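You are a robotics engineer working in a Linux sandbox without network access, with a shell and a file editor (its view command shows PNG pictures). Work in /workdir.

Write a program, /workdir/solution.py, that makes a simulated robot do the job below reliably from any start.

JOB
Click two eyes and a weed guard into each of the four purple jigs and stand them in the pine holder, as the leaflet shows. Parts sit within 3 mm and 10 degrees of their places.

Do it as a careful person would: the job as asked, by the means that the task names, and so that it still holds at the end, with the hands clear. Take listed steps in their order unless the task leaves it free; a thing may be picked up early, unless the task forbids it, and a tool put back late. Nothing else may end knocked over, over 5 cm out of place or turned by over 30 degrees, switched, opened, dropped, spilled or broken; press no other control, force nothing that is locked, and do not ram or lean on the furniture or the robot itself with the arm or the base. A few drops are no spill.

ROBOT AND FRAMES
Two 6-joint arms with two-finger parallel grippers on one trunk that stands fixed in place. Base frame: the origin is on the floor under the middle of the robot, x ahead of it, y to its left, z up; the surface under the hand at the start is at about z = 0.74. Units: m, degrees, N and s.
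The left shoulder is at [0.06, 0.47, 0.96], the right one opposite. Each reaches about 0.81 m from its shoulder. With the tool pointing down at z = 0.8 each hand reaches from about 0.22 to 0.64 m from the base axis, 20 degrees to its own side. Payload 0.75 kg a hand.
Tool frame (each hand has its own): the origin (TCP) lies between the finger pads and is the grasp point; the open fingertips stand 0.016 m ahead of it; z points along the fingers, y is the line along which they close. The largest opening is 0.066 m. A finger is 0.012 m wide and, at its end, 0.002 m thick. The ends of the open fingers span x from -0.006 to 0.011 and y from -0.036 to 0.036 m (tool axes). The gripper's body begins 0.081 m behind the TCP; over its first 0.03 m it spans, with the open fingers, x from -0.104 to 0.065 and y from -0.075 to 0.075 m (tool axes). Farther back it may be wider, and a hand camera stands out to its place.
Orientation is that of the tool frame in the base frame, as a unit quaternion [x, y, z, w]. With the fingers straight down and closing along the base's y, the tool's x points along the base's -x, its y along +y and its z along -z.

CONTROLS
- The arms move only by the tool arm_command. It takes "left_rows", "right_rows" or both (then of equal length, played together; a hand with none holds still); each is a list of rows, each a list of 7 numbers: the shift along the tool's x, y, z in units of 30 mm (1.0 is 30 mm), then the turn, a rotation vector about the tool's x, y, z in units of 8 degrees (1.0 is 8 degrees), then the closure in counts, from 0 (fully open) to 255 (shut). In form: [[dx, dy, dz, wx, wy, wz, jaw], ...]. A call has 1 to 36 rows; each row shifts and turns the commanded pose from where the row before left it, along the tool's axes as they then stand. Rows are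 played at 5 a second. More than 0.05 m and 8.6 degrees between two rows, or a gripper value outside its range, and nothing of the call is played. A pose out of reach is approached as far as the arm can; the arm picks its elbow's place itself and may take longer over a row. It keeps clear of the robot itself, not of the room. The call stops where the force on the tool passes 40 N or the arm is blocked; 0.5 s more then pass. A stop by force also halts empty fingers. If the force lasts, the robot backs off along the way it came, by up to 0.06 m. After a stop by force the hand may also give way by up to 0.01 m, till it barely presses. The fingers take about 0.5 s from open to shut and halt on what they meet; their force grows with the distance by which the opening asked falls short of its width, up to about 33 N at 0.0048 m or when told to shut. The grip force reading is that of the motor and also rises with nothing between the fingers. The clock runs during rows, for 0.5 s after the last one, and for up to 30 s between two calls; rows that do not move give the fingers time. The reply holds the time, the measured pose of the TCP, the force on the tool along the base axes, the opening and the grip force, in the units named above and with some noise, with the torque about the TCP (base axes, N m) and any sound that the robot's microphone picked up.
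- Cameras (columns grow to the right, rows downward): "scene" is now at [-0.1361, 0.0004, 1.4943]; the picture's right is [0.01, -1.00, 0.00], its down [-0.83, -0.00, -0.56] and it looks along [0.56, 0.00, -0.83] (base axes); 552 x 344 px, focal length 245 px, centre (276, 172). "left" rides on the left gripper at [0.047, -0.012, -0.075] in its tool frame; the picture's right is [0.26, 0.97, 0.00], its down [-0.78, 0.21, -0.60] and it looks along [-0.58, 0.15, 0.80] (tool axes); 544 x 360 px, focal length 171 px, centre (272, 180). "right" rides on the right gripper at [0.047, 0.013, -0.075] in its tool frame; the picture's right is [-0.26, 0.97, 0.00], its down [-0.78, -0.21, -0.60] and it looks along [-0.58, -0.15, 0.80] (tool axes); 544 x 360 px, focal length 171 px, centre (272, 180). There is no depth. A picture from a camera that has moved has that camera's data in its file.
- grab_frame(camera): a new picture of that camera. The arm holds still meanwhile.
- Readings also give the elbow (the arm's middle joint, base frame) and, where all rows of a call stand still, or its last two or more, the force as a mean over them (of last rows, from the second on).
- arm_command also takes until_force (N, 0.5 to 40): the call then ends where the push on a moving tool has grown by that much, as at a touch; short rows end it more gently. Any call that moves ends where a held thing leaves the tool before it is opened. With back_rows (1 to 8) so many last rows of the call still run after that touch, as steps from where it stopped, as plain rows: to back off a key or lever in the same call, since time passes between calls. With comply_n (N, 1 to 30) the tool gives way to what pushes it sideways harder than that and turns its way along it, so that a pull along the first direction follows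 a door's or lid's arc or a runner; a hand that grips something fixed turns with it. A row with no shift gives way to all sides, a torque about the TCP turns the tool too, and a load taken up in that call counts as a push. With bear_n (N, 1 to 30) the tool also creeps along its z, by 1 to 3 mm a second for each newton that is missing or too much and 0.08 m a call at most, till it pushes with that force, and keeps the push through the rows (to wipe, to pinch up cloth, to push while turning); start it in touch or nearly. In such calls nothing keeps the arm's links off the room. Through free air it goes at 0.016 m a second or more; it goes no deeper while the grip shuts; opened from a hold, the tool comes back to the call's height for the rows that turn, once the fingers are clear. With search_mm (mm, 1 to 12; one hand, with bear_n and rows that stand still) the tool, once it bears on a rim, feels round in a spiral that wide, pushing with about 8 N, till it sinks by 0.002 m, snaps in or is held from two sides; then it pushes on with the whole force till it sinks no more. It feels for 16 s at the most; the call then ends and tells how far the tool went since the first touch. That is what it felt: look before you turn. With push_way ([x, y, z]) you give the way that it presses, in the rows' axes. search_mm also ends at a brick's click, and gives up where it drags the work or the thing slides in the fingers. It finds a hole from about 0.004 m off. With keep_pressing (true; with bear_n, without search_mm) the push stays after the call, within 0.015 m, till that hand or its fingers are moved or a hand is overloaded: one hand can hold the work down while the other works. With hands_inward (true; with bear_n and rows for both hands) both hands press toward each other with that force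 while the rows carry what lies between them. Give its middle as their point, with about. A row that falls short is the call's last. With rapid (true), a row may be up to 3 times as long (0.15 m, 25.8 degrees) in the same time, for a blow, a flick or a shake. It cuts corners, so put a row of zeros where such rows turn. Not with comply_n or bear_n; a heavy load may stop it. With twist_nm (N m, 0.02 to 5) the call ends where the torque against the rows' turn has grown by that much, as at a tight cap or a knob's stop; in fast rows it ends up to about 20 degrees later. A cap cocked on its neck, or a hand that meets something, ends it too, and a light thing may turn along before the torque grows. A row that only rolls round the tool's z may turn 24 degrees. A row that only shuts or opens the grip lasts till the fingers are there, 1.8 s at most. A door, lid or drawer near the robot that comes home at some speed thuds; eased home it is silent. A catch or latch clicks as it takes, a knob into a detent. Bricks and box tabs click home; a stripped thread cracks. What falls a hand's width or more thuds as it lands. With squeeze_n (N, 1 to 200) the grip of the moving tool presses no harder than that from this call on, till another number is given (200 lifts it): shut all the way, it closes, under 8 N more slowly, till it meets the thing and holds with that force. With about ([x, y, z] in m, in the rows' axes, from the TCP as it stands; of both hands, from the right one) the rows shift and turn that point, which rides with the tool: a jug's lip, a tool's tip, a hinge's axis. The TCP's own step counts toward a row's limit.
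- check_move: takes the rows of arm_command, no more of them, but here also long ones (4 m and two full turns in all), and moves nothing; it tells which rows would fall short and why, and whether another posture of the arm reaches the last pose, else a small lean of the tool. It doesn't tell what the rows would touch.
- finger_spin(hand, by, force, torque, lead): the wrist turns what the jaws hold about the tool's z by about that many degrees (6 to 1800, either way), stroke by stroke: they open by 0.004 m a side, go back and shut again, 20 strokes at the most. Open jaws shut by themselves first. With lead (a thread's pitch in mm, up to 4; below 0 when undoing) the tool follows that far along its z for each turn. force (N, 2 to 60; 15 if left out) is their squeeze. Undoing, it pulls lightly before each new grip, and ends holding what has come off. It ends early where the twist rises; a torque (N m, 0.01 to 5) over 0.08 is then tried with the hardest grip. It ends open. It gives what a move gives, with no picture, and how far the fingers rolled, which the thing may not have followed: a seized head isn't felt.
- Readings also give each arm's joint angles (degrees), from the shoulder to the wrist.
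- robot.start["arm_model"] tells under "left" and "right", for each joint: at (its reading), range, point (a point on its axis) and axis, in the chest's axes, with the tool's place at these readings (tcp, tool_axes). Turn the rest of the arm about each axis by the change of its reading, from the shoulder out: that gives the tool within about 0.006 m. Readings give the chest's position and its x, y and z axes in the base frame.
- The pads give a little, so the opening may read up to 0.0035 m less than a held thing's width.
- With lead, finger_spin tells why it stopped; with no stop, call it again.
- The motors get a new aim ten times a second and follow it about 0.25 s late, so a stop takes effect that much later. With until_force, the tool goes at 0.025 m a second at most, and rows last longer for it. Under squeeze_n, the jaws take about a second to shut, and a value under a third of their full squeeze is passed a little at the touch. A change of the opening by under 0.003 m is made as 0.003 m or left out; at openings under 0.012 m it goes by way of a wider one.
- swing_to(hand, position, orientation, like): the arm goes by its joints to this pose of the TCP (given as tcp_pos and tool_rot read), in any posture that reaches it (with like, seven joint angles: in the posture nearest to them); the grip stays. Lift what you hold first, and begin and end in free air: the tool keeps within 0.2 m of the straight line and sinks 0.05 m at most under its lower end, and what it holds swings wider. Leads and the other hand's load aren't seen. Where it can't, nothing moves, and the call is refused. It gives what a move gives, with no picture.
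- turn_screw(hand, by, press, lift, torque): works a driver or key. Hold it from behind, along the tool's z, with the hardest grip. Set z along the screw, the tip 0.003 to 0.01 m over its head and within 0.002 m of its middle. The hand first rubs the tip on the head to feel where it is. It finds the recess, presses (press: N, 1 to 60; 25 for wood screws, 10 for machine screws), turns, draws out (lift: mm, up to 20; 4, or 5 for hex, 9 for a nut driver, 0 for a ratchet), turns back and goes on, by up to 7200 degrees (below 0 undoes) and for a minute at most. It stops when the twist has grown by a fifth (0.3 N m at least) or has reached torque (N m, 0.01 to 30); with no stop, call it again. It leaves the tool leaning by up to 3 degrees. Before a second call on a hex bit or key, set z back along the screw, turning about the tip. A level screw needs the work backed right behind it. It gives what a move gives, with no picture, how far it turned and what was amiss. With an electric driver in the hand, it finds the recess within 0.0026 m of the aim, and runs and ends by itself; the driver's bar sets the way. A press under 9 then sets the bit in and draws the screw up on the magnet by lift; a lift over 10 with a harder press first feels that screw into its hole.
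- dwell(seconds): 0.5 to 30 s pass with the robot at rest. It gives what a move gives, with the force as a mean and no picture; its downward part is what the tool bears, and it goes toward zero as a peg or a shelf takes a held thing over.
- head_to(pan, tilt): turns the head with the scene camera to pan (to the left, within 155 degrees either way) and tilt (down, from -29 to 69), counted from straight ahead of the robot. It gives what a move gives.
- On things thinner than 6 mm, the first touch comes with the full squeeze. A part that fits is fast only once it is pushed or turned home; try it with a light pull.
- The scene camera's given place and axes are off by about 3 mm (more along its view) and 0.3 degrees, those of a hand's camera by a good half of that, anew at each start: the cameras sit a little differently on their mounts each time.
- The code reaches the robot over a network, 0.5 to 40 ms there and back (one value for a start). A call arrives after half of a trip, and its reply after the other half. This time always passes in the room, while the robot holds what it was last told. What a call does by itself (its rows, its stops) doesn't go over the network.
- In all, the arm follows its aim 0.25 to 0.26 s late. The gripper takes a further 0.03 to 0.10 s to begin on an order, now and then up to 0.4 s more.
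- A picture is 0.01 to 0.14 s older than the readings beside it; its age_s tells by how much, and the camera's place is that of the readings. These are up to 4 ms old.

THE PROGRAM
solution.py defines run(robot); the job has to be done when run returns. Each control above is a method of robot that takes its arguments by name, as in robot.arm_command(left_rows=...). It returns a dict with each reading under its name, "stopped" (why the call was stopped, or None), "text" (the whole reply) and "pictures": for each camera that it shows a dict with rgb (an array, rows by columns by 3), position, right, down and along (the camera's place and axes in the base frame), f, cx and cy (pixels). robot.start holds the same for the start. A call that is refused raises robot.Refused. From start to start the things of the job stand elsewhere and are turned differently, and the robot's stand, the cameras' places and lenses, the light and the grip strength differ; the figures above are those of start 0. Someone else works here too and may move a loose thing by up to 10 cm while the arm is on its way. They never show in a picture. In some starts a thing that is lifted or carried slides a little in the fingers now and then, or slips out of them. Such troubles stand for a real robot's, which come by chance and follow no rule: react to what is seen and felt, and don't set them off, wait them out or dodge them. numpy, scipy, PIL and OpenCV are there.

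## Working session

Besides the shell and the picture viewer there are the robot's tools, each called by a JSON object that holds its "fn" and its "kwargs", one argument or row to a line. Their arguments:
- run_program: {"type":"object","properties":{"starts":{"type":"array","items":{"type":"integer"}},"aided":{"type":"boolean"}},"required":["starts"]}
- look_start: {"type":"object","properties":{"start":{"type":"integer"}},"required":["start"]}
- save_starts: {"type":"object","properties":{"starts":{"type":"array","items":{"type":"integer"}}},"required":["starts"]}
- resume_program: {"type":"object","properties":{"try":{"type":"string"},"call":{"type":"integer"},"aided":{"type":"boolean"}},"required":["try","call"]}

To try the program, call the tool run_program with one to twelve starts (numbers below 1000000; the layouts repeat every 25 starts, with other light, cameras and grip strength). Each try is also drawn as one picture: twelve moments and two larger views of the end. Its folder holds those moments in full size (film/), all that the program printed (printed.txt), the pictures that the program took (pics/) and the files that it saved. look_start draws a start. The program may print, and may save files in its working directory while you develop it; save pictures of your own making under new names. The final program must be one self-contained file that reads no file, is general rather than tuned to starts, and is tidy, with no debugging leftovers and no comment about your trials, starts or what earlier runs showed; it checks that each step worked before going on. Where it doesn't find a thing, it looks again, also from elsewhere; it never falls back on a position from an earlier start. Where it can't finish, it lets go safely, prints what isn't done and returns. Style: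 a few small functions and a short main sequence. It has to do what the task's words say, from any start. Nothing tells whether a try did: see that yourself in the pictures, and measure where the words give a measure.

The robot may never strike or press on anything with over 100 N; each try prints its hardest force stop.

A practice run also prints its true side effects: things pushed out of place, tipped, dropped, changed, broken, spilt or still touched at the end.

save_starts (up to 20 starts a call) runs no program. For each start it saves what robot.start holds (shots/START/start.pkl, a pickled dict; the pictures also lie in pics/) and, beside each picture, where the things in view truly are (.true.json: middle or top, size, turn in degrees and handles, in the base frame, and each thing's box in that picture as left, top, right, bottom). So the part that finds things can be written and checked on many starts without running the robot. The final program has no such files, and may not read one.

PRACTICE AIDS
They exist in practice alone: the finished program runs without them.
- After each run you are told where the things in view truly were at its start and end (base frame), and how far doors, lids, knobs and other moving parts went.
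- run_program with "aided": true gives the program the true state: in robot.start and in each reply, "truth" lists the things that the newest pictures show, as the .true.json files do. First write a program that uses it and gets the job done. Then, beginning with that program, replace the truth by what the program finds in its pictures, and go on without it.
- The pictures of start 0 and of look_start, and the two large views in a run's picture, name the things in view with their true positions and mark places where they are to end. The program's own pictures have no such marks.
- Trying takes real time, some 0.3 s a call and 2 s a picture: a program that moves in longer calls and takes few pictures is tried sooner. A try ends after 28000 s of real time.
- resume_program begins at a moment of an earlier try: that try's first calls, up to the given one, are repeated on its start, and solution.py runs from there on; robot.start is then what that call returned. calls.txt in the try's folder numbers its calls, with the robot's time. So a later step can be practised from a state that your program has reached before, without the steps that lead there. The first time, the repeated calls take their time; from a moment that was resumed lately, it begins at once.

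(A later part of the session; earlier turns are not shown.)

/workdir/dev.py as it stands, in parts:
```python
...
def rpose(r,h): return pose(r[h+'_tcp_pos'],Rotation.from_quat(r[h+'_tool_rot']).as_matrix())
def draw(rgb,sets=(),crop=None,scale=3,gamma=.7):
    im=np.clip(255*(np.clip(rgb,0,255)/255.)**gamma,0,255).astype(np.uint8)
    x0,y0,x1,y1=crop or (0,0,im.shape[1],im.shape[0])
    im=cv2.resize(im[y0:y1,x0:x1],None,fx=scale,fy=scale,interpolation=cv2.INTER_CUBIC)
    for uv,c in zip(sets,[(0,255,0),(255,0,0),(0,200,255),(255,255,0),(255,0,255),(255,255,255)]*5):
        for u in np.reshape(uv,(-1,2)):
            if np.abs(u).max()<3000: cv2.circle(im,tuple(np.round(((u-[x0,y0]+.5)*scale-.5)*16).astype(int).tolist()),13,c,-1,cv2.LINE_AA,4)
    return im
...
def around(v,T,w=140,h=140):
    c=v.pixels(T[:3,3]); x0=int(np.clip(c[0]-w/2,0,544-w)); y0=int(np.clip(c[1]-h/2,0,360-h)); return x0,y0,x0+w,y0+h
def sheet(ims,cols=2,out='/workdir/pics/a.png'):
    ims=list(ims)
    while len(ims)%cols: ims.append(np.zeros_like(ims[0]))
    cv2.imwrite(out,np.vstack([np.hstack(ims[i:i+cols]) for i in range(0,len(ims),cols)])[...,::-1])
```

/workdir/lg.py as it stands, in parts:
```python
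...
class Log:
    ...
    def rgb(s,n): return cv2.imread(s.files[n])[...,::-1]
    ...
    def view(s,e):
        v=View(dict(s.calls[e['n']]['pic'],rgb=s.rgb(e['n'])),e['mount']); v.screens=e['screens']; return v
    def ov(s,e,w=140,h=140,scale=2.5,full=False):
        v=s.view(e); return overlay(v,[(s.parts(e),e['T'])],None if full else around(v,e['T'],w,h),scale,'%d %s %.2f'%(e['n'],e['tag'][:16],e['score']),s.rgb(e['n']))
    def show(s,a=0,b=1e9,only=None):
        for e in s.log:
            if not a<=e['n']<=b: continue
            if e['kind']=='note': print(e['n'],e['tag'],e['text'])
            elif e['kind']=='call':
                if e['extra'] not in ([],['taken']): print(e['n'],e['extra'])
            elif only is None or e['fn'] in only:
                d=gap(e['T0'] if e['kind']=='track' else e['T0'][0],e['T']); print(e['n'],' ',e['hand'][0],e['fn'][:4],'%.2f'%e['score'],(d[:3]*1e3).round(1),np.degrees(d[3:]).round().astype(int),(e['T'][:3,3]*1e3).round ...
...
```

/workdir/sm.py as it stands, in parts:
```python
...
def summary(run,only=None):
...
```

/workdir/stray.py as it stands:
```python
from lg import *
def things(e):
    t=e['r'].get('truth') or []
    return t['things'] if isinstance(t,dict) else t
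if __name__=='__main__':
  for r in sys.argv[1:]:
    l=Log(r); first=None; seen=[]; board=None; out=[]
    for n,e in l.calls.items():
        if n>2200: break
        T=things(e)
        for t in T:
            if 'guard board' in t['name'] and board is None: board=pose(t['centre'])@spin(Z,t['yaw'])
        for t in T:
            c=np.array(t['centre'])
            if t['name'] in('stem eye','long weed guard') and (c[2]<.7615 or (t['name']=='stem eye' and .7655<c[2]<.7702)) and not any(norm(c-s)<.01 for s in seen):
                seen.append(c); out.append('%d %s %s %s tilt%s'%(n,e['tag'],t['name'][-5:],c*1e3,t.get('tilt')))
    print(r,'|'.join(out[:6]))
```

```bash
cd /workdir && python sm.py 030_start56 | cut -c1-260 | sed -n 49,100p; python - <<'E'
from lg import *
l=Log('030_start56'); l.show(135,200)
E
```

```text
719 fetch_stray:left,eye al8 sc0.45 in9.00  EXC Trouble('the hand does not get to its mark') stray eye [[528.0, 130.0], [584.0, 226.0], [436.0, 294.0], [524.0, 250.0], [600.0, 282.0],
750 fetch_stray:left,eye al8 sc0.27 in0.52  
783 put_away:left al0 sc9.00 in9.00  
783 lay_down:left al0 sc9.00 in9.00  lay [508. 102. 749.] [-24. -22.  95.] stray eye [[500.0, 102.0], [508.0, 102.0]] left
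791 fetch_stray:left,eye al6 sc0.39 in9.00  814:['stopped in row 4 (left hand): the force on the tool passed its limit at 40 N (the readings are from afte EXC Trouble('the left arm was stopped: stopped in row 4 (left hand): the force on the tool stray eye [[50
819 fetch_stray:left,eye al1 sc0.34 in9.00  EXC Trouble('a thing is not where it was expected') stray eye [[500.0, 102.0], [508.0, 102.0]] right
832 take_over:left al3 sc0.75 in0.76  stray eye [[500.0, 102.0], [508.0, 102.0]] right
851 fetch_stray:right,eye al0 sc0.83 in9.00  EXC OutOfReach('no posture reaches there') stray eye [[500.0, 102.0], [508.0, 102.0]] left
857 take_over:right al13 sc0.75 in0.70  stray eye [[500.0, 102.0], [508.0, 102.0]] left
901 fetch_stray:left,eye al1 sc0.08 in9.00  EXC Trouble('a thing is not where it was expected') stray eye [[500.0, 102.0], [508.0, 102.0]] left
915 fetch_stray:left,eye al0 sc0.43 in9.00  EXC Trouble('a thing is not where it was expected') stray eye [[500.0, 102.0], [508.0, 102.0]] right
923 take_over:left al6 sc0.80 in0.63  stray eye [[500.0, 102.0], [508.0, 102.0]] right
952 fetch_stray:right,eye al0 sc0.83 in9.00  EXC OutOfReach('no posture reaches there') stray eye [[500.0, 102.0], [508.0, 102.0]] left
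958 take_over:right al6 sc0.74 in0.73  stray eye [[500.0, 102.0], [508.0, 102.0]] left
986 fetch_stray:left,eye al8 sc0.68 in9.00  EXC Trouble('the hand does not get to its mark') stray eye [[500.0, 102.0], [508.0, 102.0]] left
1017 fetch_stray:left,eye al8 sc0.71 in9.00  EXC Trouble('the hand does not get to its mark') stray eye [[500.0, 102.0], [508.0, 102.0]] right
1048 take_over:left al5 sc0.76 in0.68  
1070 fetch_part:right,eye al3 sc0.91 in0.80  
1084 fit:right,left eye al0 sc0.78 in0.73  EXC Trouble('a thing has slid in the fingers')
1092 take_over:right al0 sc9.00 in9.00  
1092 put_away:right al8 sc0.83 in0.67 d13 l-0.2 f16 
1131 take_over:left al7 sc0.81 in0.70  
1162 fetch_part:right,eye al6 sc0.90 in0.83  
1184 fit:right,left eye al9 sc0.77 in0.76 d14 l0.7 f18|d14 l5.1 f21|d26 l-1.0 f22* fitted 0.85 0.06 heard: snap
1232 take_over:right al6 sc0.78 in0.77  
1258 take_over:left al4 sc0.71 in0.69  
1279 fetch_part:right,eye al7 sc0.91 in0.83  
1305 fit:right,right eye al3 sc0.77 in0.65 d46 l-1.5 f28* fitted 0.82 0.05 heard: snap
1335 fetch_part:right,guard al8 sc0.89 in0.81  
1364 fit:right,guard al8 sc0.68 in0.66 d22 l-1.1 f13* fitted 0.71 0.09 heard: snap
1401 take_over:right al6 sc0.89 in0.74  
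1427 take_over:left al7 sc0.59 in0.71  
1455 stand:left al3 sc0.87 in0.64  down [-0.9 -0.2  0.7]
1470 check_berth: al0 sc0.22 in9.00  view 0.77 0.90 [-2, 5, 7] view 0.61 0.82 [-1, 0, 7] stands [0.5 0.7 0.1 0.1 0.7 0.3]
1475 fetch_jig: al4 sc0.77 in0.81  
1496 fetch_part:right,eye al5 sc0.91 in0.83  
1516 fit:right,left eye al8 sc0.76 in0.70 d27 l-1.2 f18* fitted 0.80 0.05 heard: snap
1552 take_over:right al10 sc0.68 in0.71  
1585 take_over:left al5 sc0.77 in0.72  
1610 fetch_part:right,eye al3 sc0.94 in0.79  
1626 fit:right,right eye al4 sc0.80 in0.63 d30 l-2.0 f19* fitted 0.81 0.06 heard: snap
1651 fetch_part:right,guard al5 sc0.91 in0.85  
1670 fit:right,guard al5 sc0.69 in0.70 d26 l-1.3 f14* fitted 0.69 0.08 heard: snap
1698 take_over:right al3 sc0.85 in0.75  
1716 take_over:left al6 sc0.74 in0.78  
1743 stand:left al2 sc0.85 in0.65  down [-1.3 -1.2  0.1]
1755 check_berth: al0 sc0.78 in9.00  view 0.85 0.85 [-3, 4, 8] view 0.78 0.79 [7, 0, 7] stands [-0.6 -0.4 -0.1 -1.9  0.3 -0.3]
1760 fetch_jig: al4 sc0.80 in0.82  
1782 fetch_part:right,eye al3 sc0.89 in0.83  
1797 fit:right,left eye al4 sc0.70 in0.60 d26 l-5.0 f21* regain 0.60 0.77 [3.5 3.5] fitted 0.84 0.05 heard: snap
1823 take_over:right al5 sc0.73 in0.77  
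1846 take_over:left al4 sc0.79 in0.77  
135  stray eye [[492.0, 222.0], [760.0, 662.0], [748.0, 610.0], [520.0, 186.0]] left
135 fetch_stray:left,eye begin
137   l find 0.77 [-9.  -2.7  8.5] [-116  112  -34] [  8.8  -4.9 106.8]
141   l find 0.79 [ 5.3 -1.   1. ] [ 2  0 -8] [ 9.7  1.1 82.3]
143   l upda 0.81 [-0.8  0.9 -1.3] [0 0 0] [ 3.2  2.  50.6]
143 fetch_stray:left,eye align [ 0.7 -1.9  2.2] [ 0.1 -0.1 -0.2]
145   l upda 0.84 [ 0.2  0.2 -1. ] [0 0 0] [ 3.7 -0.4 25.7]
145 fetch_stray:left,eye align [0.2 0.3 1. ] [-0.  -0.2 -0.2]
148   l upda 0.81 [ 0.4  0.1 -1.1] [0 0 0] [ 3.5 -2.8 16.3]
148 fetch_stray:left,eye align [ 0.3  2.7 -3.5] [-0.4  0.1 -0.2]
151   l upda 0.85 [-0.  0. -0.] [0 0 0] [ 3.5 -2.7 16.3]
151 fetch_stray:left,eye align [ 0.3  2.4 -3.6] [-1.  -0.1 -0.2]
154   l upda 0.81 [-0.1  0.1  0.2] [0 0 0] [ 3.4 -2.5 16.7]
154 fetch_stray:left,eye align [ 0.4  2.1 -3.9] [-1.3  0.  -0. ]
157   l upda 0.84 [-0.1 -0.   0.2] [0 0 0] [ 3.3 -2.4 16.8]
157 fetch_stray:left,eye align [ 0.5  2.3 -4. ] [-0.3  0.1 -0. ]
160   l upda 0.84 [ 0.2 -0.1 -0. ] [0 0 0] [ 3.4 -2.7 16.7]
160 fetch_stray:left,eye align [ 0.3  2.4 -4. ] [-0.9  0.2 -0. ]
163   l upda 0.85 [ 0.3 -0.  -0.6] [0 0 0] [ 3.7 -3.  16.1]
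163 fetch_stray:left,eye align [ 0.1  2.6 -3.4] [-1.5  0.3 -0.1]
164 ['stopped in row 1 (left hand): the force on the tool passed its limit at 40 N (the readings are from after the stop); the commanded pose is now the measured one']
166 fetch_stray:left,eye EXC Trouble('the left arm was stopped: stopped in row 1 (left hand): the force on the tool passed its limit at 40 N (the readings are from after the stop); the commanded pose is now the measured one')
169  stray eye [[500.0, 226.0], [768.0, 662.0], [816.0, 646.0], [520.0, 186.0]] left
169 fetch_stray:left,eye begin
171   l find 0.77 [-9.3 -7.7  8.3] [-128   92  -48] [  9.   -9.8 106.7]
175   l find 0.79 [ 6.3 -1.8  0.1] [2 2 1] [10.4 -1.5 83.5]
177   l upda 0.81 [-0.3  0.3  0.3] [0 0 0] [ 1.8  0.5 52.2]
177 fetch_stray:left,eye align [ 2.  -0.6  0.5] [-0.   0.1 -0. ]
179   l upda 0.84 [ 0.3  0.3 -1.8] [0 0 0] [ 3.8 -0.8 25.4]
179 fetch_stray:left,eye align [0.  0.7 1.3] [-0.3  0.  -0.1]
182   l upda 0.76 [ 0.4  0.2 -0.7] [0 0 0] [ 3.5 -2.6 15.6]
182 fetch_stray:left,eye align [ 0.3  2.4 -2.9] [-0.6  0.2  0.1]
185   l upda 0.79 [-0.2 -0.2  0.5] [0 0 0] [ 3.3 -2.9 16.1]
185 fetch_stray:left,eye align [ 0.5  2.6 -3.4] [-1.1  0.1  0.1]
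188   l upda 0.75 [-0.1  0.1  0.3] [0 0 0] [ 3.  -2.1 16. ]
188 fetch_stray:left,eye align [ 0.9  2.  -3.3] [-0.4  0.1 -0.2]
191   l upda 0.78 [-0.2  0.1  0.2] [0 0 0] [ 2.8 -2.7 16.3]
191 fetch_stray:left,eye align [ 1.   2.4 -3.6] [-0.9  0.2 -0.2]
194   l upda 0.81 [0.  0.1 0. ] [0 0 0] [ 2.9 -2.6 16.2]
194 fetch_stray:left,eye align [ 0.9  2.2 -3.5] [-1.4  0.5 -0. ]
197   l upda 0.75 [ 0.2 -0.1 -0.1] [0 0 0] [ 3.1 -2.8 16. ]
197 fetch_stray:left,eye align [ 0.8  2.6 -3.3] [-0.6 -0.  -0.2]
197 fetch_stray:left,eye EXC Trouble('the hand does not get to its mark')
200  stray eye [[500.0, 226.0], [564.0, 242.0], [768.0, 666.0], [748.0, 610.0], [436.0, 294.0], [600.0, 282.0], [472.0, 278.0], [504.0, 346.0], [420.0, 358.0], [520.0, 186.0]] left
200 fetch_stray:left,eye begin
```

```bash
cd /workdir && python sm.py 030_start71 | cut -c1-300 | awk '$1>900' | head -60
```

```text
913 fit:right,left eye al4 sc0.27 in0.33 d78 l-2.6 f35 regain 0.33 0.85 [ 3.  20.9] EXC Trouble('the left eye does not click in')
950 take_over:right al0 sc9.00 in9.00  
950 put_away:right al12 sc0.81 in0.73 d15 l-0.2 f11 
1001 take_over:left al7 sc0.88 in0.66  
1029 fetch_part:right,eye al4 sc0.85 in0.70  
1045 fit:right,left eye al4 sc0.72 in0.68 d38 l-3.9 f27* fitted 0.73 0.07 heard: snap
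1074 take_over:right al4 sc0.84 in0.80  
1094 take_over:left al8 sc0.79 in0.74  
1129 fetch_part:right,eye al3 sc0.84 in0.67  
1144 fit:right,right eye al3 sc0.65 in0.68 d21 l-2.8 f18* 1161:['heard: pop'] 1163:['heard: thud'] fitted 0.65 -0.09 heard: snapheard: popheard: thud EXC Trouble('the right eye has come out again') stray eye [[468.0, -46.0], [440.0, -166.0], [488.0, -202.0], [492.0, -162.0], [440.0, -138
1170 fetch_stray:right,eye al9 sc0.77 in9.00  EXC Trouble('the hand does not get to its mark') stray eye [[472.0, -46.0], [440.0, -166.0], [488.0, -202.0], [440.0, -138.0], [436.0, -198
1204 fetch_stray:right,eye al8 sc0.60 in0.68  
1235 put_away:right al0 sc9.00 in9.00  
1235 lay_down:right al0 sc9.00 in9.00  lay [ 456. -366.  750.] [-69.  70. -17.] stray eye [[440.0, -366.0], [432.0, -294.0], [436.0, -230.0], [456.0, -366.0]] right
1242 fetch_stray:right,eye al9 sc0.77 in0.72  
1275 put_away:right al0 sc9.00 in9.00  
1275 lay_down:right al0 sc9.00 in9.00  lay [ 452. -426.  755.] [ 44. -90.  -7.] stray eye [[448.0, -418.0], [452.0, -426.0]] right
1282 fetch_stray:right,eye al8 sc0.61 in9.00  1310:['stopped in row 3 (right hand): the force on the tool passed its limit at 45 N (the readings are from af EXC Trouble('the right arm was stopped: stopped in row 3 (right hand): the force on the to stray eye [[448.0, -418.0], [432.0, -294.0], [452.0,
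1315 fetch_stray:right,eye al8 sc0.50 in0.52  regain 0.52 0.69 [3.5 9.5]
1346 put_away:right al16 sc0.52 in0.59 d14 l4.9 f21|d14 l4.8 f18|d13 l-0.9 f10 
1404 fetch_part:right,eye al3 sc0.86 in0.70  
1417 fit:right,right eye al4 sc0.67 in0.77 d25 l-4.7 f19* fitted 0.75 0.06 heard: snap
1442 fetch_part:right,guard al3 sc0.89 in0.86  
1456 fit:right,guard al48 sc0.12 in0.71 d78 l0.3 f27|d78 l-0.5 f29|d77 l-0.6 f30|d78 l-0.4 f27|d78 l-0.1 f27|d78 l0.2 f31|d14 l5.7 f11|d13 l6.6 f10|d78 l-0.2 f26 EXC Trouble('the hand does not get to its mark')
1742 fit:right,guard al61 sc0.07 in0.61 d78 l0.3 f25|d14 l6.2 f5|d14 l6.6 f19|d78 l0.1 f27|d78 l0.9 f25|d80 l-0.2 f27|d78 l0.0 f25|d14 l6.0 f20|d15 l4.7 f17|d14 l5.0 f21|d14 l3.8 f21|d12 l3.9 f20|d78 l-1.2 f25|d14 l6.4 f19|d14 l5.9 f20|d78 l0.1 f26 EXC Trouble('the guard does not click in')
2091 take_over:right al0 sc9.00 in9.00  
2091 put_away:right al13 sc0.73 in0.74 d14 l0.3 f12 
2144 take_over:left al5 sc0.74 in0.75  
2169 fetch_part:right,guard al8 sc0.88 in0.84  
2198 fit:right,guard al12 sc0.61 in0.72 d14 l4.9 f19|d23 l-0.4 f12* fitted 0.64 0.11 heard: snap
2251 take_over:right al6 sc0.83 in0.80  
2279 take_over:left al5 sc0.75 in0.76  
2302 stand:left al5 sc0.84 in0.82  down [ 1.1 -0.1  1.3]
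2324 check_berth: al0 sc0.85 in9.00  view 0.85 0.92 [-3, -2, 11] view 0.89 0.93 [5, 0, 9] stands [ 0.7  0.1  0.1  0.8  0.5 -0.3]
```

```bash
cd /workdir && python - <<'E'
from sm import *
for r in ('47','60','72','55','61','62'):
    print(r); summary('030_start'+r,lambda s: any(k in ' '.join(s['notes']) for k in('EXC','regain','stopped','thud','pop')) or len(s['push'])>1 or s['al']>14 or min(s['sc'] or [9])<.55 or s['tag'].startswith(('put','lay')))
E
```

```text
47
281 stand:right al4 sc0.15 in0.58  down [ 1.8 -0.8  0.7]
342 fit:right,left eye al20 sc0.76 in0.75 d13 l0.7 f17|d15 l1.1 f16|d14 l1.4 f18|d14 l1.3 f15|d14 l6.4 f19|d27 l-0.0 f21* fitted 0.86 0.05 heard: snap
549 fit:right,guard al7 sc0.70 in0.67 d14 l4.5 f8|d22 l-1.5 f12* fitted 0.73 0.12 heard: snap
977 fit:right,left eye al9 sc0.82 in0.75 d14 l4.7 f19|d14 l5.0 f20|d14 l4.9 f19|d26 l-1.3 f22* fitted 0.85 0.04 heard: snap
60
465 fit:right,guard al33 sc0.15 in0.54 d14 l5.3 f11|d14 l7.6 f12|d12 l5.8 f15|d13 l7.3 f13|d14 l5.8 f17|d30 l1.5 f23* regain 0.56 0.68 [5.8 5.6] regain 0.54 0.76 [ 4.4 10.4] regain 0.56 0.68 [ 5.4 12.7] regain 0.59 0.74 [4.8 7.2] fitted 0.74 0.08 heard: snap
846 fit:right,guard al6 sc0.24 in0.61 d30 l-0.7 f12* fitted 0.70 0.09 heard: snap
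1138 fit:right,right eye al14 sc0.80 in0.70 d14 l4.4 f18|d13 l4.9 f18|d29 l-1.7 f18* fitted 0.85 0.05 heard: snap
72
28 fetch_part:right,eye al3 sc0.21 in0.61  
151 fit:right,right eye al13 sc0.60 in0.59 d62 l-7.2 f35|d38 l-6.0 f26* regain 0.59 0.77 [ 1.3 11.4] fitted 0.67 0.07 heard: snap
250 fit:right,guard al8 sc0.55 in0.64 d14 l1.7 f7|d34 l-0.3 f18* fitted 0.55 0.09 heard: snap
381 fetch_part:right,eye al3 sc0.17 in0.57  
507 fit:right,right eye al5 sc0.53 in0.57 d30 l-5.4 f17* fitted 0.67 0.06 heard: snap
562 fit:right,guard al10 sc0.64 in0.64 d14 l6.3 f9|d38 l-0.3 f15* fitted 0.65 0.13 heard: snap
750 fit:right,left eye al14 sc0.53 in0.60 d14 l6.4 f18|d15 l5.1 f18|d23 l0.2 f21* regain 0.61 0.77 [ 1.2 10. ] fitted 0.74 0.09 heard: snap
864 fetch_part:right,eye al5 sc0.12 in0.60  
882 fit:right,right eye al6 sc0.40 in0.53 d42 l-4.5 f26* fitted 0.81 0.04 heard: snap
933 fit:right,guard al10 sc0.66 in0.63 d13 l5.4 f8|d34 l-1.4 f14* fitted 0.66 0.13 heard: snap
1144 take_over:right al5 sc0.00 in0.73  EXC Trouble('a thing is not where it was expected') 1170:['stopped in row 5 (right hand): the force on the tool passed its limit at 40 N (the readings are from af
1253 fit:right,right eye al18 sc0.64 in0.65 d15 l1.5 f16|d14 l2.0 f17|d14 l2.1 f18|d21 l-3.7 f20* fitted 0.78 0.06 heard: snap
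1362 fit:right,guard al17 sc0.59 in0.63 d13 l5.1 f10|d43 l-1.1 f16* fitted 0.64 0.11 heard: snap
55
24 fetch_part:right,eye al4 sc0.24 in0.60  
72 take_over:right al13 sc0.70 in0.87  EXC Trouble('the hand does not get to its mark')
170 fetch_part:right,eye al5 sc0.88 in9.00  EXC OutOfReach('the right arm cannot reach that far')
190 fetch_part:right,eye al4 sc0.87 in9.00  EXC OutOfReach('the right arm cannot reach that far')
222 fit:right,right eye al11 sc0.74 in0.71 d14 l2.0 f14|d14 l1.7 f19|d14 l4.2 f18|d37 l-2.3 f25* fitted 0.78 0.05 heard: snap
355 take_over:left al10 sc0.15 in0.77  
538 take_over:left al8 sc0.16 in0.77  
587 fit:right,right eye al4 sc0.59 in0.58 d26 l-2.5 f19* regain 0.58 0.74 [ 1.7 22.8] fitted 0.76 0.06 heard: snap
697 take_over:left al5 sc0.12 in0.69  
772 fetch_part:right,eye al5 sc0.18 in0.55  
857 take_over:left al6 sc0.22 in0.69  
950 fit:right,guard al24 sc0.23 in0.62 d14 l6.4 f15|d14 l6.1 f9|d13 l4.9 f13|d14 l5.6 f11|d14 l5.3 f10|d23 l-0.4 f10* fitted 0.63 0.09 heard: snap
1072 take_over:left al5 sc0.17 in0.74  
1195 take_over:right al14 sc0.21 in0.79  
1351 fit:right,guard al9 sc0.66 in0.66 d14 l6.0 f12|d42 l-0.4 f20* fitted 0.66 0.12 heard: snap
1423 take_over:left al5 sc0.17 in0.77  
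61
325 fit:right,left eye al7 sc0.75 in0.70 d14 l0.8 f20|d26 l-1.0 f23* fitted 0.80 0.07 heard: snap
804 fit:right,guard al0 sc0.78 in0.73  EXC OutOfReach('the right arm cannot reach that far')
812 fit:right,guard al17 sc0.66 in0.66 d13 l5.7 f17|d13 l3.7 f12|d14 l4.4 f9|d13 l5.4 f10|d38 l-0.9 f14* fitted 0.66 0.10 heard: snap
1129 fit:right,guard al16 sc0.64 in0.67 d14 l3.5 f13|d13 l2.9 f12|d14 l-2.7 f15* fitted 0.71 0.09 heard: snap
62
241 take_over:left al7 sc0.54 in0.72  
360 take_over:right al7 sc0.64 in0.88  EXC Trouble('the hand does not get to its mark')
591 take_over:right al5 sc0.42 in0.64  
979 take_over:right al9 sc0.34 in0.81  
1091 fit:right,guard al12 sc0.17 in0.57 d15 l5.1 f13|d22 l-0.8 f10* fitted 0.66 0.08 heard: snap
1190 take_over:right al5 sc0.18 in0.78  
```

```bash
cd /workdir && python - <<'E'
from lg import *
l=Log('030_start71'); l.show(1144,1166); print(); l.show(1456,1520)
E
cat /tmp/w.py
```

```text
1144   r insp 0.67 [0.5 0.1 0. ] [0 1 0] [ 4.3  0.  16.2]
1144 fit:right,right eye begin
1144 fit:right,right eye way 51 -0.08 0.97
1148   l insp 0.69 [-0.3 -0.2  0.5] [ 0  0 -1] [2.3 0.2 8.2]
1148 fit:right,right eye way 18 -0.10 0.97
1150   r insp 0.68 [ 0.1 -0.3  0. ] [-1  1  0] [ 4.4 -0.2 16.2]
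1150   r find 0.77 [15.7 12.3  0.7] [1 2 0] [17.2 13.  97.8]
1152   r insp 0.77 [ 0.1 -0.2  0. ] [-1  1  0] [ 4.3 -0.2 16.2]
1152   r upda 0.74 [-0.7  0.5 -0. ] [0 0 0] [ 5.4  1.4 66.1]
1152 fit:right,right eye align [ 0.1 -2.6  0.5] [ 0.7  1.3 -0.7]
1154   r insp 0.83 [ 0.  -0.2  0. ] [0 1 0] [ 4.4 -0.4 16.2]
1154   r upda 0.84 [-0.  -0.2 -2. ] [0 1 0] [ 5.3  1.  44.4]
1154 fit:right,right eye align [-0.8 -1.4 -1.2] [ 0.1 -1.2 -0. ]
1156   r insp 0.80 [ 0.1 -0.1  0. ] [0 1 0] [ 4.4 -0.3 16.2]
1156   r upda 0.86 [ 0.2  0.4 -1. ] [0 1 0] [ 5.3 -0.1 33.9]
1156 fit:right,right eye align [-0.2 -0.  -0.7] [-0.5 -0.5  0.1]
1157 fit:right,right eye push 7.32 0.75 13.60 
1158 fit:right,right eye push 13.32 -1.64 15.89 
1159 fit:right,right eye push 17.32 -1.54 16.66 
1160 ['heard: snap']
1160 fit:right,right eye push 21.32 -2.81 17.85 heard: snap
1161 ['heard: pop']
1163 ['heard: thud']
1166   r leav 0.65 [ 2.6 -1.1 -0.3] [ 2 -1 -1] [ 7.1  0.7 71.3]
1166 fit:right,right eye fitted 0.65 -0.09 heard: snapheard: popheard: thud
1166 fit:right,right eye EXC Trouble('the right eye has come out again')
1166  way 23 -0.07 0.97

1456   r insp 0.86 [-0.1 -0.1  1. ] [ 0 -1  0] [10.3 -0.2 30.2]
1456 fit:right,guard begin
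1456 fit:right,guard way 12 -0.09 0.99
1458   l insp 0.73 [ 0.1 -0.  -0.3] [0 0 0] [2.1 0.1 8.1]
1458 fit:right,guard way 13 -0.08 1.01
1460   r insp 0.85 [-0.2  0.   0.2] [0 0 0] [10.1 -0.2 30.4]
1460   r find 0.71 [-13.6   1.8   0.9] [-6  8 -6] [  5.8  -0.2 121.1]
1462   r insp 0.83 [-0.1 -0.   0.2] [0 0 0] [10.2 -0.2 30.4]
1462   r upda 0.74 [ 1.1  0.5 -3.9] [ 0 -1  1] [28.9 -0.2 79.7]
1462 fit:right,guard align [ 2.4  0.4 -4.1] [-0.1  1.7  1.3]
1464   r insp 0.80 [-0.  -0.   0.2] [0 0 0] [10.3 -0.2 30.4]
1464   r upda 0.72 [-0.2 -0.6 -0.1] [0 0 0] [21.9 -0.8 63.6]
1464 fit:right,guard align [-0.7  0.7 -1.6] [ 0.3 -0.3  0.1]
1467   r insp 0.79 [-0.2 -0.1  0.3] [0 0 0] [10.1 -0.3 30.5]
1467   r upda 0.67 [-1.1  0.4 -0.4] [-1  0  0] [19.9 -0.2 54.6]
1467 fit:right,guard align [-0.1  0.8  0.3] [-0.8 -0.5  0.3]
1469   r insp 0.76 [-0.2 -0.1  0.2] [0 0 0] [10.1 -0.3 30.5]
1469   r upda 0.65 [-0.5 -0.4 -0.1] [0 0 0] [19.2  0.8 53.9]
1469 fit:right,guard align [-0.7 -0.3 -0.6] [-0.7 -0.9  0. ]
1472   r insp 0.77 [-0.1 -0.1  0.1] [0 0 0] [10.2 -0.3 30.3]
1472   r upda 0.71 [-0.6  0.6  0. ] [0 0 0] [19.4  1.5 55.4]
1472 fit:right,guard align [-0.7 -1.2  0.8] [ 0.  -0.1 -0. ]
1475   r insp 0.74 [ 0.1 -0.1  0.1] [0 0 0] [10.3 -0.3 30.4]
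1475   r upda 0.70 [-0.1 -0.3  0.2] [0 0 0] [18.7  0.5 54.7]
1475 fit:right,guard align [-1.  -0.1 -0. ] [-0.3  0.3 -0.2]
1478   r insp 0.74 [ 0.  -0.   0.1] [0 0 0] [10.3 -0.3 30.3]
1478   r upda 0.72 [-1.   0.2 -0.2] [0 0 0] [18.5  1.1 53.9]
1478 fit:right,guard align [-0.8 -0.8 -0.8] [-0.3  0.4 -0.1]
1480   r insp 0.71 [ 0.3 -0.   0. ] [0 0 0] [10.5 -0.2 30.2]
1480   r upda 0.69 [-0.2 -0.1  0.3] [0 1 0] [18.6  0.5 54.7]
1480 fit:right,guard align [-1.2 -0.2 -0. ] [-0.1 -0.1 -0.2]
1481 fit:right,guard push 7.97 1.70 6.49 
1482 fit:right,guard push 13.97 0.73 14.57 
1483 fit:right,guard push 17.97 0.87 14.91 
1484 fit:right,guard push 21.97 0.82 17.53 
1485 fit:right,guard push 25.97 0.53 12.57 
1486 fit:right,guard push 29.97 0.61 14.22 
1487 fit:right,guard push 33.97 0.82 15.44 
1488 fit:right,guard push 37.97 0.69 18.46 
1489 fit:right,guard push 41.97 0.73 19.40 
1490 fit:right,guard push 45.97 0.66 17.28 
1491 fit:right,guard push 49.97 1.03 20.93 
1492 fit:right,guard push 53.97 0.78 20.37 
1493 fit:right,guard push 57.97 0.81 23.13 
1494 fit:right,guard push 61.97 0.91 25.53 
1495 fit:right,guard push 65.97 0.83 25.44 
1496 fit:right,guard push 69.97 0.75 26.02 
1497 fit:right,guard push 73.97 0.62 29.49 
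1498 fit:right,guard push 77.97 0.32 27.03 
1500   l insp 0.73 [ 0.3 -0.  -0.4] [-1 -2 -1] [2.4 0.  8. ]
1503   r insp 0.82 [-0.2 -0.1 -0.3] [0 0 0] [10.  -0.3 29.9]
1503   r upda 0.12 [-1.8 -1.1 -0.8] [ 1  0 -1] [14.9 -1.  52.9]
1503   r upda 0.75 [ 7.8 -2.8  7.1] [0 0 0] [22.7 -3.8 60. ]
1503 fit:right,guard align [2.  3.2 6.7] [ 0.5 -0.5 -0.7]
1506   r insp 0.82 [ 0.2  0.1 -0.2] [0 0 0] [10.2 -0.2 29.8]
1506   r upda 0.73 [-0.8  0.4 -1.3] [0 0 0] [19.2 -1.4 54.3]
1506 fit:right,guard align [0.6 0.9 0.1] [ 0.5 -0.5 -0.3]
1509   r insp 0.74 [ 0.4  0.1 -0.2] [0 1 0] [10.4 -0.3 29.8]
1509   r upda 0.71 [-0.3  0.2 -0.8] [0 0 0] [19.  -0.1 53.8]
1509 fit:right,guard align [ 0.5 -0.2 -0.4] [ 0.2 -0.8 -0.8]
1510 fit:right,guard push 7.59 2.13 6.82 
1511 fit:right,guard push 13.59 0.54 6.79 
1512 fit:right,guard push 17.59 0.21 11.49 
1513 fit:right,guard push 21.59 -0.02 10.90 
1514 fit:right,guard push 25.59 -0.39 14.54 
1515 fit:right,guard push 29.59 -0.28 15.31 
1516 fit:right,guard push 33.59 -0.38 16.29 
1517 fit:right,guard push 37.59 -0.07 16.23 
1518 fit:right,guard push 41.59 -0.19 18.83 
1519 fit:right,guard push 45.59 -0.15 19.72 
1520 fit:right,guard push 49.59 0.04 20.84 
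import sys; sys.path.insert(0,'/workdir')
from lg import *
def w(r,a,b):
    l=Log(r); print(r)
    for e in l.log:
        n=e['n']
        if not a<=n<b: continue
        if e['kind']=='note': print('     ',e['tag'],e['text'][:100]); continue
        if e['kind']!='call': print('      ',e['hand'][0],e['fn'][:4],'%.2f'%e['score'],(e['T'][:3,3]*1e3).round(1)); continue
        rd=e['r']
        if 'left_tcp_pos' not in rd: continue
        L,R=rpose(rd,'left'),rpose(rd,'right')
        d=inv(R)@L
        print(n,'t%.0f'%rd['time'],'wL %.1f wR %.1f'%(rd['left_width']*1e3,rd['right_width']*1e3),'L',(L[:3,3]*1e3).round(),'R',(R[:3,3]*1e3).round(),(R[:3,:3].T@rd['right_ft_force']).round(),[x for x in e['extra'] if x!='taken' and 'so far' not in x])
if __name__=='__main__':
    a=sys.argv[1:]
    for i in range(0,len(a),3): w(a[i],int(a[i+1]),int(a[i+2]))
```

```bash
cd /workdir && python /tmp/w.py 030_start71 1155 1166 | grep -v '^      '; python - <<'E'
from lg import *
l=Log('030_start71')
es=[e for e in l.looks if e['n'] in (1480,1503,1509) and e['fn']=='update']
es=[es[0],es[2],es[3]]
ims=[l.ov(e,150,130,3) for e in es]+[draw(l.rgb(e['n']),(),around(l.view(e),e['T'],150,130),3) for e in es]
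sheet(ims,3)
E
```

```text
030_start71
1155 t1648 wL 22.5 wR 11.5 L [464.  12. 967.] R [481. -31. 973.] [-0.  2.  2.] []
1157 t1650 wL 22.5 wR 11.5 L [464.  12. 967.] R [481. -24. 972.] [ -1. -11.  -8.] []
1158 t1652 wL 22.5 wR 11.5 L [466.  14. 967.] R [483. -20. 972.] [ -3. -11. -11.] []
1159 t1653 wL 22.5 wR 11.5 L [468.  16. 967.] R [484. -18. 973.] [ -2. -11. -12.] []
1160 t1654 wL 22.5 wR 11.5 L [470.  17. 967.] R [486. -16. 972.] [ -1. -12. -13.] ['heard: snap']
1161 t1655 wL 22.5 wR 11.5 L [470.  17. 967.] R [486. -16. 972.] [ 3. 10.  5.] ['heard: pop']
1162 t1657 wL 22.5 wR 11.5 L [469.  17. 967.] R [485. -16. 972.] [ 1. 10.  6.] []
1163 t1658 wL 22.5 wR 17.5 L [469.  17. 967.] R [485. -16. 972.] [1. 6. 5.] ['heard: thud']
1164 t1660 wL 22.5 wR 17.5 L [469.  17. 967.] R [484. -36. 972.] [-2. -1.  0.] []
1165 t1661 wL 22.5 wR 17.5 L [469.  17. 967.] R [484. -62. 973.] [-3. -2. -3.] []
```

View /workdir/pics/a.png

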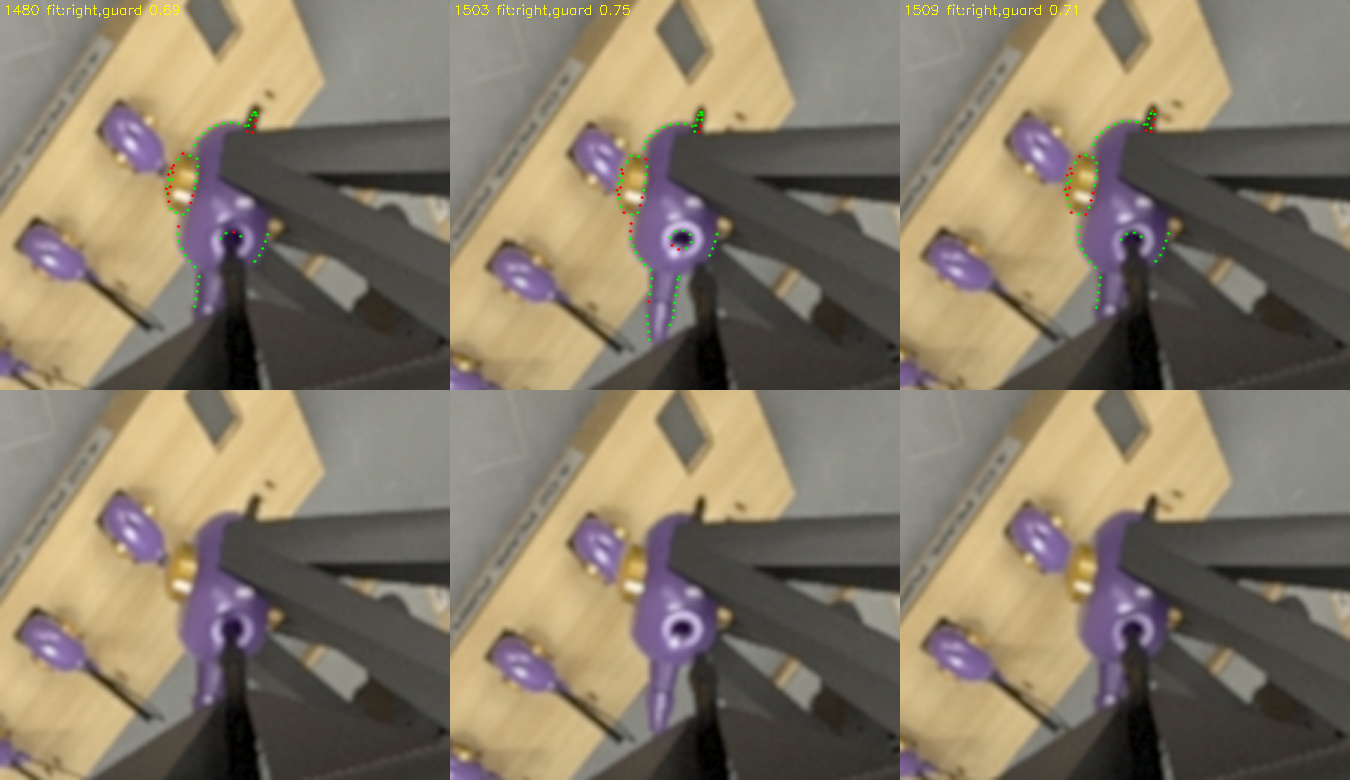

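```bash
cd /workdir && python - <<'E'
from lg import *
from stray import things
l=Log('030_start71')
for n in (1480,1503,2222):
    print(n,[ {k:v for k,v in t.items() if k not in('box','size','handles')} for t in things(l.calls[n]) if t['centre'][2]>.82])
out=[]
for r in ('47','60','72','55','61','62','71','56'):
    l=Log('030_start'+r)
    for n,e in l.calls.items():
        if 'heard: snap' in e['extra'] and 'eye' in e['tag']:
            R=rpose(e['r'],'right')[:3,:3]
            f=[R.T@l.calls[n+k]['r']['right_ft_force'] for k in (0,1,2,3)]
            out.append((r,n,np.round(f[0]).astype(int),np.round(f[1]).astype(int),np.round(f[3]).astype(int)))
a=np.array([np.r_[o[2],o[3],o[4]] for o in out]); print(a.mean(0),a.std(0))
for o in sorted(out,key=lambda o:-norm(o[3]))[:10]: print(*o)
E
```

```text
1480 [{'name': 'musky jig', 'centre': [0.49, -0.05, 0.948], 'yaw': -17.0, 'tilt': 49, 'foot_top_z': [0.901, 0.995]}, {'name': 'stem eye', 'centre': [0.466, -0.031, 0.928], 'yaw': -41.0, 'tilt': 61, 'foot_top_z': [0.918, 0.938]}, {'name': 'stem eye', 'centre': [0.468, -0.047, 0.919], 'yaw': 34.0, 'tilt': 119, 'foot_top_z': [0.908, 0.93]}, {'name': 'long weed guard', 'centre': [0.482, -0.06, 0.962], 'yaw': -42.0, 'tilt': 33, 'foot_top_z': [0.937, 0.987]}]
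1503 [{'name': 'musky jig', 'centre': [0.488, -0.049, 0.938], 'yaw': -14.0, 'tilt': 47, 'foot_top_z': [0.891, 0.985]}, {'name': 'stem eye', 'centre': [0.464, -0.031, 0.918], 'yaw': -37.0, 'tilt': 62, 'foot_top_z': [0.908, 0.928]}, {'name': 'stem eye', 'centre': [0.466, -0.047, 0.909], 'yaw': 35.0, 'tilt': 118, 'foot_top_z': [0.899, 0.92]}, {'name': 'long weed guard', 'centre': [0.48, -0.06, 0.961], 'yaw': -44.0, 'tilt': 33, 'foot_top_z': [0.936, 0.986]}, {'name': 'jig leaflet', 'centre': [0.837, 0.117, 0.873], 'yaw': -91.0, 'tilt': 0, 'foot_top_z': [0.74, 1.005]}]
2222 [{'name': 'musky jig', 'centre': [0.499, -0.023, 0.985], 'yaw': -21.0, 'tilt': 45, 'foot_top_z': [0.941, 1.028]}, {'name': 'stem eye', 'centre': [0.475, -0.002, 0.968], 'yaw': -41.0, 'tilt': 59, 'foot_top_z': [0.957, 0.978]}, {'name': 'stem eye', 'centre': [0.475, -0.017, 0.959], 'yaw': 33.0, 'tilt': 121, 'foot_top_z': [0.948, 0.969]}, {'name': 'long weed guard', 'centre': [0.491, -0.033, 0.997], 'yaw': 5.0, 'tilt': 37, 'foot_top_z': [0.972, 1.021]}]Traceback (most recent call last):
  File "<stdin>", line 12, in <module>
KeyError: 'right_ft_force'
```

```bash
cd /workdir && python - <<'E'
from lg import *
l=Log('030_start72'); l.show(381,398); print(); l.show(135,175)
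out=[]
for r in ('47','60','72','55','61','62','71','56'):
    l=Log('030_start'+r)
    for n,e in l.calls.items():
        if 'heard: snap' in e['extra'] and 'eye' in e['tag'] and all('right_ft_force' in l.calls[n+k]['r'] for k in (0,1,2,3)):
            R=rpose(e['r'],'right')[:3,:3]
            f=[R.T@l.calls[n+k]['r']['right_ft_force'] for k in (0,1,2,3)]
            out.append((r,n,np.round(f[0]).astype(int),np.round(f[1]).astype(int),np.round(f[3]).astype(int)))
a=np.array([np.r_[o[2],o[3],o[4]] for o in out]); print(a.mean(0),a.std(0))
for o in sorted(out,key=lambda o:-norm(o[3]))[:6]: print(*o)
E
```

```text
381   l insp 0.81 [ 0.5 -0.5 -0.9] [0 0 0] [ 4.3 -0.5  7.3]
381 fetch_part:right,eye begin
384   r find 0.87 [-12.1  -4.9   0.5] [ 1 -2  2] [-7.2 -6.2 88.1]
386   r upda 0.87 [1.3 1.2 0.1] [0 0 0] [ 4.6  0.2 54. ]
386 fetch_part:right,eye align [-1.3  0.1  2. ] [0.2 0.4 0.1]
388   r upda 0.90 [1.2 0.3 0.5] [0 0 0] [ 3.1  0.1 31.3]
388 fetch_part:right,eye align [ 0.2 -0.1 -1.2] [0.1 0.6 0. ]
390   r upda 0.92 [ 0.5  0.4 -0.2] [0 0 0] [ 3.5  0.8 16.3]
390 fetch_part:right,eye align [ 0.1 -0.8 -0.3] [0.2 0.5 0.3]
391 fetch_part:right,eye width 11.60
394   r insp 0.57 [-0.   0.1 -0. ] [0 1 0] [ 3.4  0.1 16.3]
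394   r <gen 0.24 [0.9 2.7 4.4] [-11  31  -2] [ 4.4  2.7 20.7]
394   r <gen 0.42 [-1.   2.8  2.7] [-22  11  -4] [ 2.5  5.2 18.5]
394   r <gen 0.17 [-0.   1.7  2.7] [ 0 13 -3] [ 3.4  2.8 18.9]
394   r <gen 0.18 [1.8 3.  1.7] [1 2 0] [ 5.2  1.9 17.9]
394   r <gen 0.26 [0.9 0.8 0.2] [-7  2  3] [ 4.3 -1.5 16. ]
394   r <gen 0.21 [-0.3 -2.2  0.7] [-7 -5 -3] [ 0.9 -2.2 16.4]
394   r <gen 0.57 [ 1.   0.1 -0. ] [0 9 0] [ 3.4  0.1 16.1]
394   r <gen 0.57 [-0.7  0.3 -0.5] [ 0 -7  0] [ 3.8  0.3 15.8]
394   r <gen 0.35 [-0.   1.9  3.4] [-3 18  2] [ 5.8  1.9 19.3]
394   r <gen 0.21 [0.5 3.1 4.1] [-9 26 -3] [ 4.   3.2 20.4]
394   r <gen 0.29 [1.4 1.2 5. ] [-14  36  -2] [ 4.9  1.3 21.3]
394   r <gen 0.30 [1.5 2.  3.8] [-21  28   1] [ 4.9  1.9 20.1]
394   r <gen 0.31 [-1.3  7.3 -0.2] [4 0 0] [ 2.1  7.2 16.1]
394 fit:right,left eye begin
394 fit:right,left eye way 20 -0.09 0.95
396   l insp 0.83 [ 0.1 -0.   0.2] [0 0 0] [ 4.4 -0.5  7.4]
396 fit:right,left eye way 23 -0.08 1.03
398   r insp 0.73 [0.1 0.1 0. ] [1 1 0] [ 3.6  0.2 16.3]
398   r find 0.83 [ -0.7 -25.1  -1. ] [-2  2  1] [  1.5 -25.8  97. ]

136   r upda 0.90 [0.9 1.3 0.3] [0 0 0] [ 3.9 -0.4 57.4]
136 fetch_part:right,eye align [-0.7  0.5 -1.4] [0.1 0.5 0.3]
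138   r upda 0.88 [1.5 0.4 0.2] [0 0 0] [ 3.7  0.3 31.1]
138 fetch_part:right,eye align [-0.2 -0.2 -1.1] [0.1 0.3 0.2]
141   r upda 0.86 [1.  0.3 0.3] [0 0 0] [ 4.9 -0.3 16.5]
141 fetch_part:right,eye align [-1.2  0.2 -0.5] [ 0.  -0.   0.2]
144   r upda 0.86 [-0.2 -0.   0.2] [0 0 0] [ 3.8  0.3 17.9]
144 fetch_part:right,eye align [-0.2 -0.3 -1.9] [0.1 0.1 0.2]
147   r upda 0.87 [-0.1  0.1 -0.2] [0 0 0] [ 4.   0.1 16.4]
147 fetch_part:right,eye align [-0.3 -0.1 -0.4] [ 0.  -0.   0.2]
148 fetch_part:right,eye width 11.60
151   r insp 0.67 [-0. -0. -0.] [0 0 0] [ 3.9 -0.  16.4]
151 fit:right,right eye begin
151 fit:right,right eye way 40 -0.12 1.05
154   l insp 0.73 [-1.  -0.3  0.7] [ 0  3 -2] [ 2.4 -0.1  8.9]
154 fit:right,right eye way 16 -0.06 0.98
156   r insp 0.70 [0.  0.1 0. ] [0 1 0] [ 4.   0.1 16.4]
156   r find 0.68 [  1.5 -20.7  -1.3] [-1  0  2] [  4.9 -23.2  93.6]
159   r insp 0.67 [0.  0.1 0. ] [1 1 0] [ 4.   0.1 16.4]
159   r upda 0.72 [ 1.3  0.2 -0.1] [0 0 0] [ 2.5 -4.  66.6]
159 fit:right,right eye align [-1.2  4.   0.8] [0.  0.4 0.5]
161   r insp 0.77 [-0.1  0.2  0. ] [0 1 0] [ 3.9  0.2 16.4]
161   r upda 0.67 [-0.3 -0.4 -0.2] [1 0 0] [ 1.5 -1.5 65.6]
161 fit:right,right eye align [-2.   0.6 -0.1] [1.  0.6 0.5]
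164   r insp 0.69 [0.1 0.2 0. ] [0 2 0] [ 4.1  0.2 16.4]
164   r upda 0.76 [ 1.5  1.2 -1.8] [1 0 0] [ 6.2  3.3 43.4]
164 fit:right,right eye align [ 2.  -3.5 -2.4] [ 0.6 -0.4 -0.4]
167   r insp 0.73 [-0.   0.1  0. ] [0 0 0] [ 3.9  0.1 16.4]
167   r upda 0.83 [-0.1  0.3 -0.4] [-1  0  0] [ 2.5 -1.5 45.9]
167 fit:right,right eye align [-1.8  1.8  0.2] [-0.5 -0.5 -0.3]
169   r insp 0.72 [-0.   0.2  0. ] [0 1 0] [ 4.   0.2 16.4]
169   r upda 0.84 [-0.5  0.3  0.5] [ 1 -1  0] [ 4.2  0.4 47.3]
169 fit:right,right eye align [ 0.2 -0.5  1.6] [ 0.3 -0.  -0.4]
172   r insp 0.59 [0.  0.2 0. ] [1 1 0] [ 4.   0.2 16.4]
172   r <gen 0.76 [-1.2 -0.1  2.2] [ 0  0 -1] [ 2.7 -0.1 18.6]
172   r <gen 0.77 [-0.6 -1.7  1.5] [11  0 -2] [ 3.4  0.6 17.4]
172   r <gen 0.66 [-1.  -0.9  2. ] [ 4  1 -2] [ 3.   0.2 18.2]
172   r <gen 0.70 [-1.1  0.7  2.2] [-6  2  0] [ 2.9 -0.4 18.4]
172   r <gen 0.60 [-1.3  1.6  2.8] [-12   1   0] [ 2.7 -0.8 18.7]
172   r <gen 0.63 [ 0.7 -0.2  3.1] [-1 15 -3] [ 2.3 -0.2 19.1]
172   r <gen 0.76 [-0.9 -0.3  3.6] [-2  9 -2] [ 2.  -0.3 19.9]
172   r <gen 0.66 [-1.5  0.2  0.9] [ 0 -7 -1] [ 3.6  0.2 17.1]
172   r <gen 0.68 [-2.5  0.2  1.1] [  0 -16   1] [ 3.9  0.2 16.9]
172   r <gen 0.73 [-1.   0.1  1.8] [-1  1  1] [ 3.  -0.  18.2]
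172   r <gen 0.66 [-1.  -0.1  2. ] [1 1 0] [ 2.9 -0.2 18.3]
172   r <gen 0.71 [-1.4 -0.2  2.7] [-1  2 -2] [ 2.6 -0.2 19. ]
172   r <gen 0.73 [-1.3 -0.4  2.5] [0 1 0] [ 2.7 -0.3 18.9]
172 fit:right,right eye regain 0.59 0.77 [ 1.3 11.4]
172   r upda 0.85 [ 1.   0.6 -1.7] [-2  1  0] [ 5.6  0.6 33. ]
172 fit:right,right eye align [ 1.5  0.5 -2.7] [ 9.9 -1.4  1.9]
175   r insp 0.83 [-0.  0.  0.] [ 1 -1  0] [ 3.4  0.7 17.4]
175   r upda 0.76 [-1.5  2.7  0. ] [ 1 -1  0] [ 2.3  6.4 35.4]
175 fit:right,right eye align [-1.2 -2.2  0.4] [ 0.6  1.1 -0. ]
[  7.4 -10.3 -16.6  -0.9  -1.1  -1.8  -1.   -0.6  -0. ] [4.9 3.6 3.5 3.  5.1 3.5 3.2 4.3 2.9]
56 1329 [ -2 -16 -23] [ -6 -17 -14] [ -4 -11  -6]
56 1226 [  3 -15 -16] [ -1 -13 -10] [ 0 -3 -2]
61 355 [ -8 -17 -14] [ -7 -13  -7] [ -6 -11  -4]
71 64 [ 11 -12 -22] [  7 -10 -10] [ 1 -1  0]
71 1068 [ 15 -12 -19] [-9  8  5] [-6  4  4]
60 350 [  5 -18 -22] [ 0 -9 -8] [  2 -11  -8]
```

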